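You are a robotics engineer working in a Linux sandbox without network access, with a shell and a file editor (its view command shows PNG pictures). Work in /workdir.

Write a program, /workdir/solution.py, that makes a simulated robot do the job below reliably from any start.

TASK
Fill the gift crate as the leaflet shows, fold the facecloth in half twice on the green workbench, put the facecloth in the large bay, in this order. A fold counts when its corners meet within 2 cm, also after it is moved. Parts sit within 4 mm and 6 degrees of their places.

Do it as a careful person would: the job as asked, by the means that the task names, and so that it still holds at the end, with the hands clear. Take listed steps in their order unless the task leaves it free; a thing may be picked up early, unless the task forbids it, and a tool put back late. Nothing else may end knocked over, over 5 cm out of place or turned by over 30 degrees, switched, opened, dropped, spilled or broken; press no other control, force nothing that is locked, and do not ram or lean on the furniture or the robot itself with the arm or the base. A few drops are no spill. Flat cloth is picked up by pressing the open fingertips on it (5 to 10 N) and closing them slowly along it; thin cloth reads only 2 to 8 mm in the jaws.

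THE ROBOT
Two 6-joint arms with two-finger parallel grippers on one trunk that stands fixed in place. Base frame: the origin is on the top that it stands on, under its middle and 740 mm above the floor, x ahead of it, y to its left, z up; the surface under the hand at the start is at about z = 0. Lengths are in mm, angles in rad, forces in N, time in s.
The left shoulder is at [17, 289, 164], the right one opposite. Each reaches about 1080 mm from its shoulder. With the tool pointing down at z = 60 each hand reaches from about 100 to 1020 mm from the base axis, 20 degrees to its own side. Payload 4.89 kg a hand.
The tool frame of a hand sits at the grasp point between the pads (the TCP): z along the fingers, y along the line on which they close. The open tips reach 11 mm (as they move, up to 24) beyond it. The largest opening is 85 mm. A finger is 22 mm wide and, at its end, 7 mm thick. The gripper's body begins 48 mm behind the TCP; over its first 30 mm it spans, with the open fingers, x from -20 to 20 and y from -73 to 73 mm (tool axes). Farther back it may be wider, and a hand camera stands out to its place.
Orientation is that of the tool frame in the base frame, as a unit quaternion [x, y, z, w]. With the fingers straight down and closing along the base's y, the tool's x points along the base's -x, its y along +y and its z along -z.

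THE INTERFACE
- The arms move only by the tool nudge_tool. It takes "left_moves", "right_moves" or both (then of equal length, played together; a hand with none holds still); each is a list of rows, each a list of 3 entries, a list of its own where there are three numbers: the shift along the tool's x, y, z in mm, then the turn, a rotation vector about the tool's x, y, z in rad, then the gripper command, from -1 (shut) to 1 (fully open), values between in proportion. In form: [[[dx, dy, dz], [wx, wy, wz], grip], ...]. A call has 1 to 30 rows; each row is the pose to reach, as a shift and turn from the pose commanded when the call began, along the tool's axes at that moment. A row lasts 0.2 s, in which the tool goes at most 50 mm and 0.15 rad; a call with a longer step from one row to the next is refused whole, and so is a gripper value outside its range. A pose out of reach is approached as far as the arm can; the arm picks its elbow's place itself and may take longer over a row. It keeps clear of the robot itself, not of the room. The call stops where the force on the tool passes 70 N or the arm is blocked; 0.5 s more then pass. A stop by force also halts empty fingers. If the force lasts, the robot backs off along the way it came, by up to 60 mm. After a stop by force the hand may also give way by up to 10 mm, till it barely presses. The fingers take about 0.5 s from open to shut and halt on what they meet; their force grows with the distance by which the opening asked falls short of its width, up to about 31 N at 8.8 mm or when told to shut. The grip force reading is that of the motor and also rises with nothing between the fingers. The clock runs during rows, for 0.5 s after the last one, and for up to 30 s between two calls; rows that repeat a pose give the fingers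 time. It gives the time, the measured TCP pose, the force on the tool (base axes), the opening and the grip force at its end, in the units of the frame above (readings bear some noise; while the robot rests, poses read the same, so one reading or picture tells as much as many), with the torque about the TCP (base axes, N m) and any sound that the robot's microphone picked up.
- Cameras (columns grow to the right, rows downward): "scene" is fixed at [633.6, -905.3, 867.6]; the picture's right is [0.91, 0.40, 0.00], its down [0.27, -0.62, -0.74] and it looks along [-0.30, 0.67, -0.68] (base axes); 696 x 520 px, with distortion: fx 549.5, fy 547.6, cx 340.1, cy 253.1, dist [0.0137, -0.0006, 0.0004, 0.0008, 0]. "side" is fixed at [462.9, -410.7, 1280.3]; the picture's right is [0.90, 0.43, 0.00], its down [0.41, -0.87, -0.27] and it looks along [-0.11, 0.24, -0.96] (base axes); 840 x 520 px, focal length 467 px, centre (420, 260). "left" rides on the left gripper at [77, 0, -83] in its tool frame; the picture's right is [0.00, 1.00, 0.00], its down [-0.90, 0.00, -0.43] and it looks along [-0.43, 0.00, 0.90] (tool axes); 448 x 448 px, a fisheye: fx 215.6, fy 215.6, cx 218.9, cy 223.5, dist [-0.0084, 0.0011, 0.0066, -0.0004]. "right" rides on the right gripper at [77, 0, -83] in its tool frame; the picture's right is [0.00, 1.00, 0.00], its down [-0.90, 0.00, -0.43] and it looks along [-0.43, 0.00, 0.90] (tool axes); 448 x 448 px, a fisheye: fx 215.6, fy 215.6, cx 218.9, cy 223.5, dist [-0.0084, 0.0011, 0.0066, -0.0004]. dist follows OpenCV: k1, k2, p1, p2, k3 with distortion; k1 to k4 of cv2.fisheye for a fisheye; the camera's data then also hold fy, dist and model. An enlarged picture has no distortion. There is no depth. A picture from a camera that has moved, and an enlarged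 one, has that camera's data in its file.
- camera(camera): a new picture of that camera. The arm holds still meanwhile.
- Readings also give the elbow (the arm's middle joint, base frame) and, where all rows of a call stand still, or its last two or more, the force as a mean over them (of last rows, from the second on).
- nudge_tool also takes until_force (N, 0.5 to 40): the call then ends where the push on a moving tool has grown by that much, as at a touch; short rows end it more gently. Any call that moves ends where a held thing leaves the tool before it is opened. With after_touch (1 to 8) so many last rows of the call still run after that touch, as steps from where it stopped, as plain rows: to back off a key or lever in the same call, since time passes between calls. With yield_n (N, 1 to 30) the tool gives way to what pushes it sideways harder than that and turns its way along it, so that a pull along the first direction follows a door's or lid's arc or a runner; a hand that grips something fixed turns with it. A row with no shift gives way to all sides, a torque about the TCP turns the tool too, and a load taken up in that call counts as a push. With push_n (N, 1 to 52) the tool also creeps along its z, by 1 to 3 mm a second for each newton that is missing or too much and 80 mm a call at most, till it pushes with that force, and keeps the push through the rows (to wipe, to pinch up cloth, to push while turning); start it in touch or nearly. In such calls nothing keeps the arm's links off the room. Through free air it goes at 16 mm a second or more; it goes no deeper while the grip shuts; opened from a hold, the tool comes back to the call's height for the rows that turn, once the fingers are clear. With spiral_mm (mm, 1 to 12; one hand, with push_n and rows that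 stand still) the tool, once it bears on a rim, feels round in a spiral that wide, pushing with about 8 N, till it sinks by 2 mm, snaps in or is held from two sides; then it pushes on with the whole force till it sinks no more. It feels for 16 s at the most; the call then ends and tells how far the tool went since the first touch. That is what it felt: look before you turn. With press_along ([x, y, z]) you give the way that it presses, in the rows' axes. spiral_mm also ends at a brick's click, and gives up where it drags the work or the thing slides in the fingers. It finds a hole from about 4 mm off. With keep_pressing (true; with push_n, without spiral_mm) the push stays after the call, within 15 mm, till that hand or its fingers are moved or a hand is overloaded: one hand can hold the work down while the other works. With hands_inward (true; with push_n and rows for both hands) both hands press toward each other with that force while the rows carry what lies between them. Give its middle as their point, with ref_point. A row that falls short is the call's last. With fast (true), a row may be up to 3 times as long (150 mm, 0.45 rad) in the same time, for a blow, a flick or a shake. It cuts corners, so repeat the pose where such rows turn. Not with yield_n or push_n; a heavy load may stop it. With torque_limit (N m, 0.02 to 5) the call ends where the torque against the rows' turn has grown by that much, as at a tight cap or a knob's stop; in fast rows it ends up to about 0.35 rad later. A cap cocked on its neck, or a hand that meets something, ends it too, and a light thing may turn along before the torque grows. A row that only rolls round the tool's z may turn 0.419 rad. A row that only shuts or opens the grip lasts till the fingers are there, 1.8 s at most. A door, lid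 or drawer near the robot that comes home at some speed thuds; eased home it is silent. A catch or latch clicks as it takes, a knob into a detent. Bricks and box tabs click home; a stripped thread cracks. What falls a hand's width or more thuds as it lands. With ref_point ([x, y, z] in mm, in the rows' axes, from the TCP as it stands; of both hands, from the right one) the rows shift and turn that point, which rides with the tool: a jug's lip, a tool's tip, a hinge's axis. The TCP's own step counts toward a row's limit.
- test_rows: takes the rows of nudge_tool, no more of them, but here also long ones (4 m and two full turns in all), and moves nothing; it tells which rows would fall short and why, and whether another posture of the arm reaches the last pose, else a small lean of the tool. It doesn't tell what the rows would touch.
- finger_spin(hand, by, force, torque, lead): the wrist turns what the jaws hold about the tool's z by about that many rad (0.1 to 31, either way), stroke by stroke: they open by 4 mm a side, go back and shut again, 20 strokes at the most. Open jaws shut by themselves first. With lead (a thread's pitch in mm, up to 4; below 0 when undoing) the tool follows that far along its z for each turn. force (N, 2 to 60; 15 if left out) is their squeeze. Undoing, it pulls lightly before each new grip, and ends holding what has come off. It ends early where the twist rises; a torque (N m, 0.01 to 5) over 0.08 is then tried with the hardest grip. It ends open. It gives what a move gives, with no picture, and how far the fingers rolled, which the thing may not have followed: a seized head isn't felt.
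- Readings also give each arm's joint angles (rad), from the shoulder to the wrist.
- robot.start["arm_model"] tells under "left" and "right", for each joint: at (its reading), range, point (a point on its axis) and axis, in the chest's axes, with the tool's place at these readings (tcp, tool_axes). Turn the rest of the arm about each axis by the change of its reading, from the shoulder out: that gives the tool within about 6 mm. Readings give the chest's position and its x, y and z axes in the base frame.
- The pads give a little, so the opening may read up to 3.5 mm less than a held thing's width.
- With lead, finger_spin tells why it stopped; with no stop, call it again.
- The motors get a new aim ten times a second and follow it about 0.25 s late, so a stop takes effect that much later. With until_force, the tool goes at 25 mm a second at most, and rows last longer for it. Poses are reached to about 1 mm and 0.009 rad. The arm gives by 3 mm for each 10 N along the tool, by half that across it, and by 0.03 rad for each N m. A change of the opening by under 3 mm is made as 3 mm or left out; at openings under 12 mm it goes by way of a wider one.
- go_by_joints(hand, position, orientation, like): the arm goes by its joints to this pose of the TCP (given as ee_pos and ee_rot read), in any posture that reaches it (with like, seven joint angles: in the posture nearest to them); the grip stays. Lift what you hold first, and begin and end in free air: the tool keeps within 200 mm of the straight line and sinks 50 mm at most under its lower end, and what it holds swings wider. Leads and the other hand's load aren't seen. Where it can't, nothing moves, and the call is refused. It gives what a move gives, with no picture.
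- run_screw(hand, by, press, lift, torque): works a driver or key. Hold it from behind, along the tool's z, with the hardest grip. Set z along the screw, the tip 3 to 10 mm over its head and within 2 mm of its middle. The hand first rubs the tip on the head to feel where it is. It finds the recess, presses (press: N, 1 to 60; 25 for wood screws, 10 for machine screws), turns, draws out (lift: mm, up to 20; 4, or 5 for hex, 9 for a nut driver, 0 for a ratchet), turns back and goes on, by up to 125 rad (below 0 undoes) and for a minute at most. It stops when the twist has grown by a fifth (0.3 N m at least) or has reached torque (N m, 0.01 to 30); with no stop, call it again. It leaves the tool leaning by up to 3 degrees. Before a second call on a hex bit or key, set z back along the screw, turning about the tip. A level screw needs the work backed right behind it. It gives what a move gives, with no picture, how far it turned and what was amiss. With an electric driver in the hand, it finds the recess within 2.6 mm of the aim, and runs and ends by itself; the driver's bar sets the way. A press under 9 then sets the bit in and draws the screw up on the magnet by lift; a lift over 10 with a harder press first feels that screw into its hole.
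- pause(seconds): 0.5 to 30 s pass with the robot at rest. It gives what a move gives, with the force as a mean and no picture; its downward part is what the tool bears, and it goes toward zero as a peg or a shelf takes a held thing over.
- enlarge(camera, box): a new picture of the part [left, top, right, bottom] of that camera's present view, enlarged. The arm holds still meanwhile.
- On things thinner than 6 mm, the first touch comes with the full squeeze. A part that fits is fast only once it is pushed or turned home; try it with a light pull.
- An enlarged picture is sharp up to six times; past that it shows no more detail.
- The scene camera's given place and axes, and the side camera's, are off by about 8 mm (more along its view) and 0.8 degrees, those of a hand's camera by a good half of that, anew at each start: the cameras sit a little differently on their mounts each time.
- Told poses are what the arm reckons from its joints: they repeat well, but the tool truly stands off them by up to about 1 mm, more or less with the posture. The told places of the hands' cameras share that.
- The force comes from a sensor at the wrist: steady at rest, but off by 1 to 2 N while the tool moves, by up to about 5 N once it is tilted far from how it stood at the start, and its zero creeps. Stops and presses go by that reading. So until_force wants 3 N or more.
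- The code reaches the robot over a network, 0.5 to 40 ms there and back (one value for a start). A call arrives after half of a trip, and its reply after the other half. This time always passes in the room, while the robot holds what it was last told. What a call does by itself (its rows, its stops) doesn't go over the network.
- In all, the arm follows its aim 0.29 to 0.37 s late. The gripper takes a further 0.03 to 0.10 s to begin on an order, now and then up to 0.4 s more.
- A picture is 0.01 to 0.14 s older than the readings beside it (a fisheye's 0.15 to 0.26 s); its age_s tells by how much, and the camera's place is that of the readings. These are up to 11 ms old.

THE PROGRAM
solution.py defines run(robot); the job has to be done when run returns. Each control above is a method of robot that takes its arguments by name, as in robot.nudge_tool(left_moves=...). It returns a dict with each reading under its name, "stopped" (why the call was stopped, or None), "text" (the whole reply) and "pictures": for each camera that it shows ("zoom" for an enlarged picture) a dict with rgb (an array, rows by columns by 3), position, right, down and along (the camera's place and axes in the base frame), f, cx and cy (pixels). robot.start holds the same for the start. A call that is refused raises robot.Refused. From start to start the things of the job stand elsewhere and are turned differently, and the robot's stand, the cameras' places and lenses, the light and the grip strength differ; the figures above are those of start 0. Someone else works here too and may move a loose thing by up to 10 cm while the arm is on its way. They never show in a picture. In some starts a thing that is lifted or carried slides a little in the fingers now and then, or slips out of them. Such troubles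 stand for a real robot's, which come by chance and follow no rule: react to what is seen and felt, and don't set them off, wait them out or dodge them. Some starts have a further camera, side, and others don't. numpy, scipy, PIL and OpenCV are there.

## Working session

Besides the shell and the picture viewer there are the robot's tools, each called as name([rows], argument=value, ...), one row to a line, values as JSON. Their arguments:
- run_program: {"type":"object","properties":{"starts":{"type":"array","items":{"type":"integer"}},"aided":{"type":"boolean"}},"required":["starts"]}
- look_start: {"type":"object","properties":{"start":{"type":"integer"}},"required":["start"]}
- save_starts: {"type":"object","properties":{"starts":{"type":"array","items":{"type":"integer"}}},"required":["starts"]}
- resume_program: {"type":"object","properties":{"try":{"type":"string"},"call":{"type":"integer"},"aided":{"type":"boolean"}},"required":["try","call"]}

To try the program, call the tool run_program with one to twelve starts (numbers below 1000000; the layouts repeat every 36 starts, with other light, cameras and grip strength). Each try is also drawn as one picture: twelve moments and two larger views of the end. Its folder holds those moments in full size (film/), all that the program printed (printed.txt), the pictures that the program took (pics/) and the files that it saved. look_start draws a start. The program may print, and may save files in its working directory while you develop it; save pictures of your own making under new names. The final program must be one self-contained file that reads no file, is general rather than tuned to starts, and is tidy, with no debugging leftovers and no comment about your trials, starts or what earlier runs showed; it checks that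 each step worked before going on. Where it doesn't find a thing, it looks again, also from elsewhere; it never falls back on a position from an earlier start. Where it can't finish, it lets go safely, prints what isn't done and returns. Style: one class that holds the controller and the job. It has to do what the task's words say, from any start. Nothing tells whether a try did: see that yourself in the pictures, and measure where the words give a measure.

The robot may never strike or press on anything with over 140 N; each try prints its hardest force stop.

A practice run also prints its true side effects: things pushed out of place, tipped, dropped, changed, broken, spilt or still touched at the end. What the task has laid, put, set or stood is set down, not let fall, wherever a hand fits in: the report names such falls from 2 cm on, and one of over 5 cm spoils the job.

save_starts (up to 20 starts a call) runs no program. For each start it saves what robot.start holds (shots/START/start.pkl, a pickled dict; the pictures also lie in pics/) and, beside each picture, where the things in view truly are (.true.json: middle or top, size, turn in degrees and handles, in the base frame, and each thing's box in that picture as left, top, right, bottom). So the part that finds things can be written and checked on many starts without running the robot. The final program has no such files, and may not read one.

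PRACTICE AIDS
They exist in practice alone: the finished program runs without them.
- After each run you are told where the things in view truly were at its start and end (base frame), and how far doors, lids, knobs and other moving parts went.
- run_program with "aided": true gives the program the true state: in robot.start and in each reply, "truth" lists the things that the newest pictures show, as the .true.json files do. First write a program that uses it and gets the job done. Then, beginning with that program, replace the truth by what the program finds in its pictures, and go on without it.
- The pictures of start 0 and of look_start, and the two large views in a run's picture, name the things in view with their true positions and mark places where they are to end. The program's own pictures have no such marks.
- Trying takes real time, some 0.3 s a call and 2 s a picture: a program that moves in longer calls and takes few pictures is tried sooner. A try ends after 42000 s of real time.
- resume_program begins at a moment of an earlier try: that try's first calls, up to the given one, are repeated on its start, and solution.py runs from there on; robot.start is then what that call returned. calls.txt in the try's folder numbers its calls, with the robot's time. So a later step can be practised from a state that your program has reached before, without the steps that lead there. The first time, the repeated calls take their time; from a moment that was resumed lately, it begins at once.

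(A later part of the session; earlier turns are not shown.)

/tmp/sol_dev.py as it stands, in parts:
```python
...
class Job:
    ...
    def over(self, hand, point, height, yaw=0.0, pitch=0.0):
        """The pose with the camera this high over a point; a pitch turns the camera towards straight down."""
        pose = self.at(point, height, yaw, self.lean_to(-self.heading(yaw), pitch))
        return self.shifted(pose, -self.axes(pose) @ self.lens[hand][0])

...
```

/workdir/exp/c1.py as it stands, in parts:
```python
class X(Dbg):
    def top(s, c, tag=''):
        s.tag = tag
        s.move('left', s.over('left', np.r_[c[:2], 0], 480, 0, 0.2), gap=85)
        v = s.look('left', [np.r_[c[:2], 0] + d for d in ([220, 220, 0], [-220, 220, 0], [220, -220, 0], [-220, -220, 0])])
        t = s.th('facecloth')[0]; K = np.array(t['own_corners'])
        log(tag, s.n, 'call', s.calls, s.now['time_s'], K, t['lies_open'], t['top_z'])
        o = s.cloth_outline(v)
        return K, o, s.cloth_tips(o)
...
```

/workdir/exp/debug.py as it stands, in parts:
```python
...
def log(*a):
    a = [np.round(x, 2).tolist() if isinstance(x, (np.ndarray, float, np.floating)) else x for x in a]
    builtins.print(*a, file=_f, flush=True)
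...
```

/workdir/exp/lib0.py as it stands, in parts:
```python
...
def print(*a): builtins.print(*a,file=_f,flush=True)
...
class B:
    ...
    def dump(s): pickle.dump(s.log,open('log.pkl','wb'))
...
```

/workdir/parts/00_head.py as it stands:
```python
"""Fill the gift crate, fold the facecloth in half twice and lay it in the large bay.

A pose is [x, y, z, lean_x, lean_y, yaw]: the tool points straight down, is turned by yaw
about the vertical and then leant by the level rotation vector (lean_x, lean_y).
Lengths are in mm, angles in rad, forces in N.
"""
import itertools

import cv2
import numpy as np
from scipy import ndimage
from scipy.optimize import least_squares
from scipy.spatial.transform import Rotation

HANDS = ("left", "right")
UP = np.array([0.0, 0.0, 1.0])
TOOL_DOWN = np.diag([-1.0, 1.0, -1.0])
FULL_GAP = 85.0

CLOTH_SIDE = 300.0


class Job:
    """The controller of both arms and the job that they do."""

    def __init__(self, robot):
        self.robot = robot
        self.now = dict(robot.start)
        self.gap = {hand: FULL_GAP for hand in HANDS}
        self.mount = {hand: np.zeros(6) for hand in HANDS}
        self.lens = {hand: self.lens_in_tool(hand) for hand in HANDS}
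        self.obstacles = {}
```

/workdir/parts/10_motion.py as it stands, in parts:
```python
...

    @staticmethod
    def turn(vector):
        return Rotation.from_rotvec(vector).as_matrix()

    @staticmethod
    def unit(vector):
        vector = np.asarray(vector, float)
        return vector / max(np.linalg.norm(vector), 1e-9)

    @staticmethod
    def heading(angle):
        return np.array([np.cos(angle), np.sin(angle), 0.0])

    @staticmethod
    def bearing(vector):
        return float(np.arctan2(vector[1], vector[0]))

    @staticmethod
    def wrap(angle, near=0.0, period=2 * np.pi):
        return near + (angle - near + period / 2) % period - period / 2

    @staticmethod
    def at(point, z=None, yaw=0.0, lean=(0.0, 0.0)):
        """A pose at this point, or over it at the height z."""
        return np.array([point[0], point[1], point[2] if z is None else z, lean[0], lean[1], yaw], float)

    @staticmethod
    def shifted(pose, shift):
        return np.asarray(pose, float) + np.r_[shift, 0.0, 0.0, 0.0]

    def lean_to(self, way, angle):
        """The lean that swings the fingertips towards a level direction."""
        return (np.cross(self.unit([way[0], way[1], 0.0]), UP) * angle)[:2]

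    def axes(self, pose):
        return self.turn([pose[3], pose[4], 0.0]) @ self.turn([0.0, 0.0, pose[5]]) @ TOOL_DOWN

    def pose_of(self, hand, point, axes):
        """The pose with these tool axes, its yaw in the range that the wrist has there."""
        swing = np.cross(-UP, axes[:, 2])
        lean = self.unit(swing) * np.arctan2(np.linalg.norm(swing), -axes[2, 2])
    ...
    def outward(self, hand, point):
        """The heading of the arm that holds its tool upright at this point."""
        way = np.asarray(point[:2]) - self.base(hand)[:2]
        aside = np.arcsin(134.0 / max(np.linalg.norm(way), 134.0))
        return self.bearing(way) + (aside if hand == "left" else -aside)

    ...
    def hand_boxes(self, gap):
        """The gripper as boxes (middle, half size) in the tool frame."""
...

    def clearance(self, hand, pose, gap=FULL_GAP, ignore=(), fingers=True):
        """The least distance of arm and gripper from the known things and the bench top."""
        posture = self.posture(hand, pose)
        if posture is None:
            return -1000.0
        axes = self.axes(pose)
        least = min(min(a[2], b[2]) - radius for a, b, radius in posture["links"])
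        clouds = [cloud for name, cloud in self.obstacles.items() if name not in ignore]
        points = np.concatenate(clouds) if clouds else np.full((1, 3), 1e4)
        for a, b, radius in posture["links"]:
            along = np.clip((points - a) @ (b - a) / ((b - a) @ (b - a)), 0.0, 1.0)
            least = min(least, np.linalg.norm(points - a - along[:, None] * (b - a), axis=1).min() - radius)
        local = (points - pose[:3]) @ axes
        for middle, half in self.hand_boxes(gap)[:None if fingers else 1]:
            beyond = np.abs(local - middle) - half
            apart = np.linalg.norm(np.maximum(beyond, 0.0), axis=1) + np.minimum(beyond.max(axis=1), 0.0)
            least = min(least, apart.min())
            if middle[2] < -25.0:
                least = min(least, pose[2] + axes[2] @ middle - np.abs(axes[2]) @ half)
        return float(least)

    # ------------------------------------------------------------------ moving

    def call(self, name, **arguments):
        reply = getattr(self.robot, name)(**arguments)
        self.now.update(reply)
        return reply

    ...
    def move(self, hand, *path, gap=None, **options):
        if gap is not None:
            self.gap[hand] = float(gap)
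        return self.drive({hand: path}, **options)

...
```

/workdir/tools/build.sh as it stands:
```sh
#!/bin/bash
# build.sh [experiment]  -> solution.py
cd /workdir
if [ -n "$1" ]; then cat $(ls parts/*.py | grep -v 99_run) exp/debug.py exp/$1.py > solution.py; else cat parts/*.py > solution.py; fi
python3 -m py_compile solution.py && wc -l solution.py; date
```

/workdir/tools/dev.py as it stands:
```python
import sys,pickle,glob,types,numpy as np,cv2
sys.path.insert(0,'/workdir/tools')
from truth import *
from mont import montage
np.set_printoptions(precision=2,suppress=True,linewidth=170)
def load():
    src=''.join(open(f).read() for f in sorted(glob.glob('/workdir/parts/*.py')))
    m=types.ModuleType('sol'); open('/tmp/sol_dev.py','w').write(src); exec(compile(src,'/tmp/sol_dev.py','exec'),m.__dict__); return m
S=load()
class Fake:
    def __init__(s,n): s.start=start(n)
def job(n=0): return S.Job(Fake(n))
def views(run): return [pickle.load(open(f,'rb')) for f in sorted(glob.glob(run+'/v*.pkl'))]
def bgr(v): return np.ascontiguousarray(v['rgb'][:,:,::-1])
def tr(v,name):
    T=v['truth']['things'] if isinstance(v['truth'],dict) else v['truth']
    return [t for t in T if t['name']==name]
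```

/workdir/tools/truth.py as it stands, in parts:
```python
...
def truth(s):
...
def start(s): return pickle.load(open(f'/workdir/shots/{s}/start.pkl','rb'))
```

View /workdir/view/a.png

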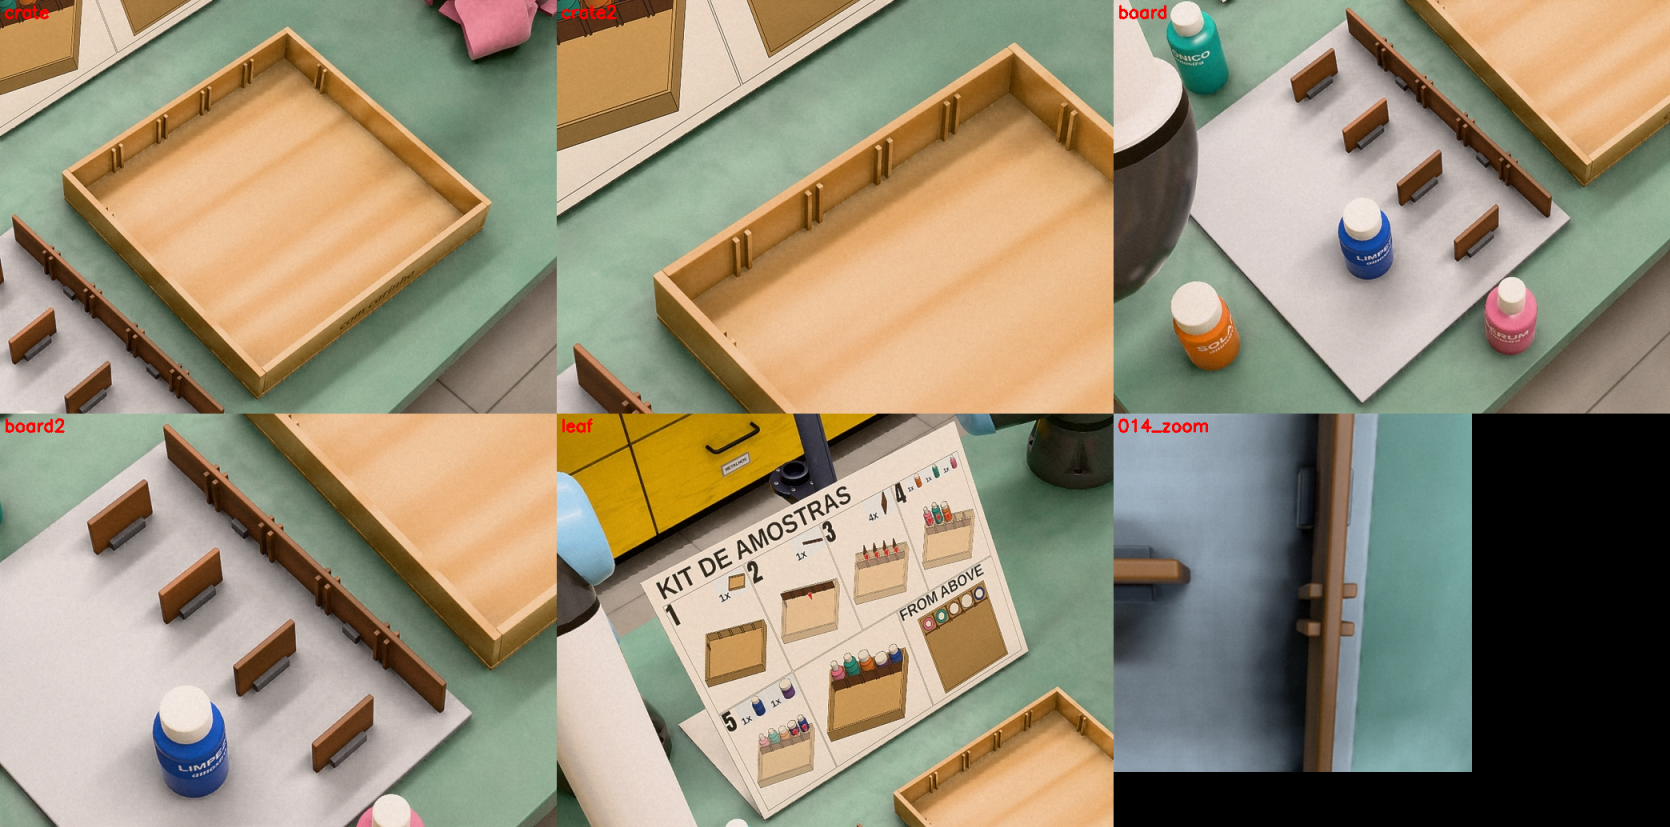

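```bash
cd /workdir && python3 - <<'EOF'
import re
p='parts/10_motion.py'; s=open(p).read()
a=s.index('    def clearance('); b=s.index('    # ------------------------------------------------------------------ moving')
s=s[:a]+'''    @staticmethod
    def link_distance(points, a, b):
        along = np.clip((points - a) @ (b - a) / ((b - a) @ (b - a)), 0.0, 1.0)
        return np.linalg.norm(points - a - along[:, None] * (b - a), axis=1)

    def arm_spheres(self, hand, pose, gap):
        """An arm with its gripper as spheres: rows of middle and radius."""
        posture = self.posture(hand, pose)
        links = posture["links"] if posture else []
        spheres = [np.c_[np.linspace(a, b, 2 + int(np.linalg.norm(b - a) / 30)), np.full(2 + int(np.linalg.norm(b - a) / 30), radius)]
                   for a, b, radius in links]
        for y, z, radius in ((gap / 2, 10.0, 14.0), (gap / 2 + 8.0, -20.0, 18.0), (gap / 4 + 28.0, -55.0, 26.0), (20.0, -90.0, 34.0)):
            spheres.append(np.c_[pose[:3] + np.array([[0.0, y, z], [0.0, -y, z]]) @ self.axes(pose).T, [radius] * 2])
        return np.concatenate(spheres)

    def arms_apart(self, poses, gap=FULL_GAP):
        left, right = (self.arm_spheres(hand, poses[hand], gap) for hand in HANDS)
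        return float((cdist(left[:, :3], right[:, :3]) - left[:, 3:] - right[:, 3]).min())

    def clearance(self, hand, pose, gap=FULL_GAP, ignore=(), fingers=True):
        """The least distance of arm, gripper and load from the known things and the bench top."""
        posture = self.posture(hand, pose)
        if posture is None:
            return -1000.0
        axes = self.axes(pose)
        least = min(min(a[2], b[2]) - radius for a, b, radius in posture["links"])
        clouds = [cloud for name, cloud in self.obstacles.items() if name not in ignore]
        points = np.concatenate(clouds) if clouds else np.full((1, 3), 1e4)
        for a, b, radius in posture["links"]:
            least = min(least, self.link_distance(points[points[:, 2] > min(a[2], b[2]) - radius - 100.0], a, b)
                        .min(initial=1e4) - radius)
        local = (points[np.linalg.norm(points - pose[:3], axis=1) < 260.0] - pose[:3]) @ axes
        boxes = self.hand_boxes(gap) + self.load[hand] if fingers else self.hand_boxes(gap)[:1]
        for middle, half in boxes:
            beyond = np.abs(local - middle) - half
            apart = np.linalg.norm(np.maximum(beyond, 0.0), axis=1) + np.minimum(beyond.max(axis=1), 0.0)
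            least = min(least, apart.min(initial=1e4))
            if middle[2] < -25.0:
                least = min(least, pose[2] + axes[2] @ middle - np.abs(axes[2]) @ half)
        return float(least)

    def way_clearance(self, hand, path, gap):
        """The clearances along a path, from the things and from the other arm as it stands."""
        other = self.other(hand)
        spheres = self.arm_spheres(other, self.pose(other), self.gap[other])
        clearances = []
        for a, b in zip(path, path[1:]):
            for pose in np.linspace(a, b, 2 + int(np.linalg.norm((b - a) * [1, 1, 1, 200, 200, 100]) / 35)):
                own = self.arm_spheres(hand, pose, gap)
                apart = (cdist(own[:, :3], spheres[:, :3]) - own[:, 3:] - spheres[:, 3]).min()
                clearances.append(min(self.clearance(hand, pose, gap), apart - 10.0))
        return clearances

    def plan_way(self, hand, goal, gap):
        """The shortest of several ways up, across and down that keeps clear, and its clearance."""
        here = self.pose(hand)
        wanted = min(30.0, self.clearance(hand, here, gap), self.clearance(hand, goal, gap)) - 3.0
        best = (-np.inf, None)
        for pull, rise in sorted(itertools.product((0.0, 70.0, 140.0, 220.0, -80.0), (0.0, 60.0, 130.0, 210.0, 300.0)),
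                                 key=lambda way: abs(way[0]) + way[1]):
            level = min(max(here[2], goal[2]) + rise, max(here[2], goal[2], 480.0))
            ends = [self.at(pose, level, pose[5], pose[3:5]) for pose in (here, goal)]
            middle = (ends[0] + ends[1]) / 2
            middle = self.shifted(middle, pull * self.unit((self.base(hand) - middle[:3]) * [1, 1, 0]))
            path = [here, ends[0], middle, ends[1], goal]
            least = min(self.way_clearance(hand, path, gap))
            if least > best[0] + 1.0:
                best = (least, [pose for before, pose in zip(path, path[1:]) if np.abs(pose - before).max() > 1e-6])
            if least >= wanted:
                break
        return best

'''+s[b:]
s=s.replace('''    @staticmethod
    def base(hand):''','''    @staticmethod
    def other(hand):
        return HANDS[1 - HANDS.index(hand)]

    @staticmethod
    def base(hand):''')
s+='''
    def travel(self, hand, goal, gap=None, **options):
        """Go to a pose by a way that keeps clear of everything known."""
        goal = np.array(goal, float)
        goal[5] = self.wrap(goal[5], self.outward(hand, goal))
        least, path = self.plan_way(hand, goal, max(self.gap[hand], gap or 0.0))
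        if least < -3.0:
            return False
        return self.move(hand, *(path or [goal]), gap=gap, **options)
'''
open(p,'w').write(s)
p='parts/00_head.py'; s=open(p).read()
s=s.replace("from scipy.spatial.transform","from scipy.spatial.distance import cdist\nfrom scipy.spatial.transform")
s=s.replace("        self.obstacles = {}\n","        self.obstacles = {}\n        self.load = {hand: [] for hand in HANDS}\n")
open(p,'w').write(s)
EOF
cat > exp/d1.py <<'EOF'

class X(Dbg):
    def all_truth(s):
        T = s.truth['things'] if isinstance(s.truth, dict) else s.truth
        for t in T: s.T[(t['name'], str(t.get('centre', t.get('top'))) if t['name'] == 'short divider' else '')] = t
    def look(s, *a, **k):
        v = super().look(*a, **k); s.all_truth(); return v
    def get(s, n): return [t for k, t in s.T.items() if n in k[0]]
    def see(s, h, cam, yaw, pitch, pts, margin, tag):
        s.tag = tag
        p = s.over(h, cam, cam[2], yaw, pitch)
        if not s.travel(h, p, gap=85): log('skip', tag, p); return
        s.look(h, pts, margin)
def run(robot):
    s = X(robot); s.T = {}; s.all_truth()
    for h in HANDS:
        want = s.posture(h, s.pose(h)); have = np.array(s.now[h + '_joint angles'])
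        log(h, have, want and want['joints'])
        if want is None or np.abs(want['joints'] - have).max() > 0.3:
            p = s.at([430, 420 if h == 'left' else -480, 400])
            try:
                r = s.call('go_by_joints', hand=h, position=p[:3].tolist(), orientation=[0, 1, 0, 0], like=s.posture(h, p)['joints'].tolist()); log(r['text'])
            except robot.Refused as e: log('refused', e)
    s.tag = 'over'
    p = s.pose('left'); s.move('left', s.at(p, 430, p[5]), s.over('left', [480, 150], 540, -0.0, 0.3), gap=85); s.look('left')
    s.look('left', [[100, -350, 0], [800, -350, 0], [100, 400, 0], [800, 400, 0]])
    L = s.get('leaflet')[0]; a = np.radians(L['yaw']); w = s.heading(a); f = s.heading(a - np.pi / 2); c = np.array(L['centre']) * [1, 1, 0]
    s.obstacles['leaflet'] = np.array([c + w * u + f * (e + (-45 - e) * t) + UP * 265 * t for u in np.linspace(-210, 210, 22) for t in np.linspace(0, 1, 16) for e in (96, -96)])
    C = np.array(s.get('crate')[0]['centre']) + [0, 0, 20]; wb = np.array(s.get('workbench')[0]['top'])
    box = [C + [x, y, 0] for x in (-135, 135) for y in (-135, 135)]
    s.see('left', c + f * 330 + [0, 0, 400], a + np.pi / 2 - 2 * np.pi + 0.3, -0.3, [c + w * 210 + f * 96, c - w * 210 + f * 96, c + w * 210 - f * 45 + UP * 265, c - w * 210 - f * 45 + UP * 265], 10, 'leaflet')
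    s.see('left', C + [60, 60, 260], -2.6, 0.3, box, 15, 'crate')
    s.see('left', C + [0, 70, 380], -1.3, 0.1, box, 15, 'crate')
    s.see('left', C + [-20, 0, 240], 0.3, 0.45, box, 15, 'crate')
    cl = np.array(s.get('facecloth')[0]['centre'])
    s.see('left', cl + [0, 0, 330], 0, 0.2, [cl], 140, 'heap')
    s.travel('left', s.at([450, max(cl[1], 330), 400]))
    for cam in ([340, wb[1] - 480, 500], [580, wb[1] - 380, 500]):
        s.see('right', cam, 0, 0.2, None, 0, 'parts_fish')
        s.tag = 'parts'
        for x in (330, 600): s.look('right', [[x, wb[1] - 410, 40]], 210)
    for t in s.get('divider') + s.get('bottle') + s.get('flask') + s.get('jar'):
        p = np.array(t['centre']); big = t['size'][0] > 100
        yaw = s.wrap(np.radians(t['yaw']), s.outward('right', p), np.pi) if 'divider' in t['name'] else 0
        s.see('right', p + [0, 0, 270 if big else 220], yaw, 0.0, [p], 140 if big else 70, t['name'])
    s.see('right', C + [40, -60, 260], 2.4, 0.3, box, 15, 'crate')
    s.see('right', C + [0, -50, 380], 1.3, 0.1, box, 15, 'crate')
    s.see('right', C + [-20, 0, 240], -0.3, 0.45, box, 15, 'crate')
    a = np.radians(s.get('crate')[0]['yaw'] - 90); ex, ey = s.heading(a), s.heading(a + np.pi / 2)
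    for q in (C - 120 * ex - 24.6 * ey, C - 72 * ex - 123 * ey, C - 120 * ex + 73.8 * ey, C - 72 * ex + 123 * ey):
        s.see('right', q + [0, 0, 170], a + 1.57, 0.0, [q], 20, 'slot')
    pickle.dump(list(s.T.values()), open('truth.pkl', 'wb'))
EOF
tools/build.sh d1 && cd tools && python3 - <<'EOF'
from dev import *
import time
j=job(0); t=time.time(); print(j.plan_way('right', j.at([500,-100,200],None,1.0),85)); print(time.time()-t)
P=np.array([[start(s)[h+'_ee_pos'] for h in ('left','right')] for s in range(40)]); print(P.min(0),P.max(0))
print(set((tuple(start(s)['left_ee_rot']),tuple(start(s)['right_ee_rot'])) for s in range(40)))
print([ (s,P[s].round().tolist()) for s in (0,36,1,37)])
EOF
```

```text
496 solution.py
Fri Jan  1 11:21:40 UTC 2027
(102.0, [array([ 434.55, -199.25,  307.  ,    0.  ,    0.  ,    0.5 ]), array([ 500., -100.,  307.,    0.,    0.,    1.]), array([ 500., -100.,  200.,    0.,    0.,    1.])])
0.01613473892211914
[[ 474.7    5.7  247. ]
 [ 207.6 -592.9  242.8]] [[ 674.1  259.9  345.3]
 [ 683.5 -209.1  350.4]]
{((0.0, 1.0, 0.0, 0.0), (0.0, 1.0, -0.003, 0.0)), ((-0.001, 1.0, 0.0, 0.0), (-0.001, 1.0, 0.001, 0.001)), ((0.0, 1.0, 0.0, 0.0), (0.001, 1.0, 0.001, 0.001)), ((0.0, 1.0, -0.001, 0.001), (0.0, 1.0, 0.0, 0.001)), ((-0.001, 1.0, 0.0, 0.002), (0.001, 1.0, 0.001, 0.0)), ((0.0, 1.0, 0.0, 0.0), (0.0, 1.0, 0.001, -0.001)), ((-0.001, 1.0, 0.0, 0.001), (0.001, 1.0, 0.0, 0.0)), ((0.001, 1.0, 0.0, 0.0), (0.0, 1.0, 0.0, 0.001)), ((0.0, 1.0, 0.0, -0.001), (0.0, 1.0, 0.0, 0.0)), ((0.001, 1.0, 0.001, 0.001), (0.0, 1.0, 0.0, 0.0)), ((0.0, 1.0, 0.0, 0.0), (0.001, 1.0, -0.001, 0.001)), ((0.0, 1.0, 0.0, 0.001), (0.0, 1.0, 0.0, 0.0)), ((0.001, 1.0, 0.0, 0.001), (0.0, 1.0, -0.002, 0.0)), ((0.001, 1.0, 0.001, 0.0), (0.0, 1.0, 0.0, 0.0)), ((0.001, 1.0, 0.0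, -0.001), (0.0, 1.0, 0.0, 0.0)), ((0.001, 1.0, 0.0, 0.001), (0.001, 1.0, 0.0, 0.001)), ((0.001, 1.0, 0.0, 0.0), (0.0, 1.0, 0.0, 0.0)), ((0.0, 1.0, 0.0, 0.0), (0.0, 1.0, 0.0, 0.0)), ((0.0, 1.0, 0.0, 0.0), (0.0, 1.0, -0.001, 0.0)), ((0.001, 1.0, -0.001, 0.0), (0.0, 1.0, -0.002, 0.001)), ((0.001, 1.0, 0.0, 0.0), (0.001, 1.0, 0.0, 0.0)), ((0.0, 1.0, -0.001, -0.002), (0.0, 1.0, 0.0, 0.0)), ((0.0, 1.0, -0.001, 0.001), (0.001, 1.0, 0.0, 0.001)), ((0.0, 1.0, -0.001, 0.0), (0.001, 1.0, 0.0, 0.0)), ((0.001, 1.0, 0.0, 0.0), (0.0, 1.0, 0.003, -0.001))}
[(0, [[590.0, 106.0, 251.0], [369.0, -298.0, 307.0]]), (36, [[557.0, 66.0, 328.0], [384.0, -279.0, 244.0]]), (1, [[548.0, 119.0, 318.0], [484.0, -284.0, 254.0]]), (37, [[542.0, 146.0, 271.0], [499.0, -256.0, 350.0]])]
```

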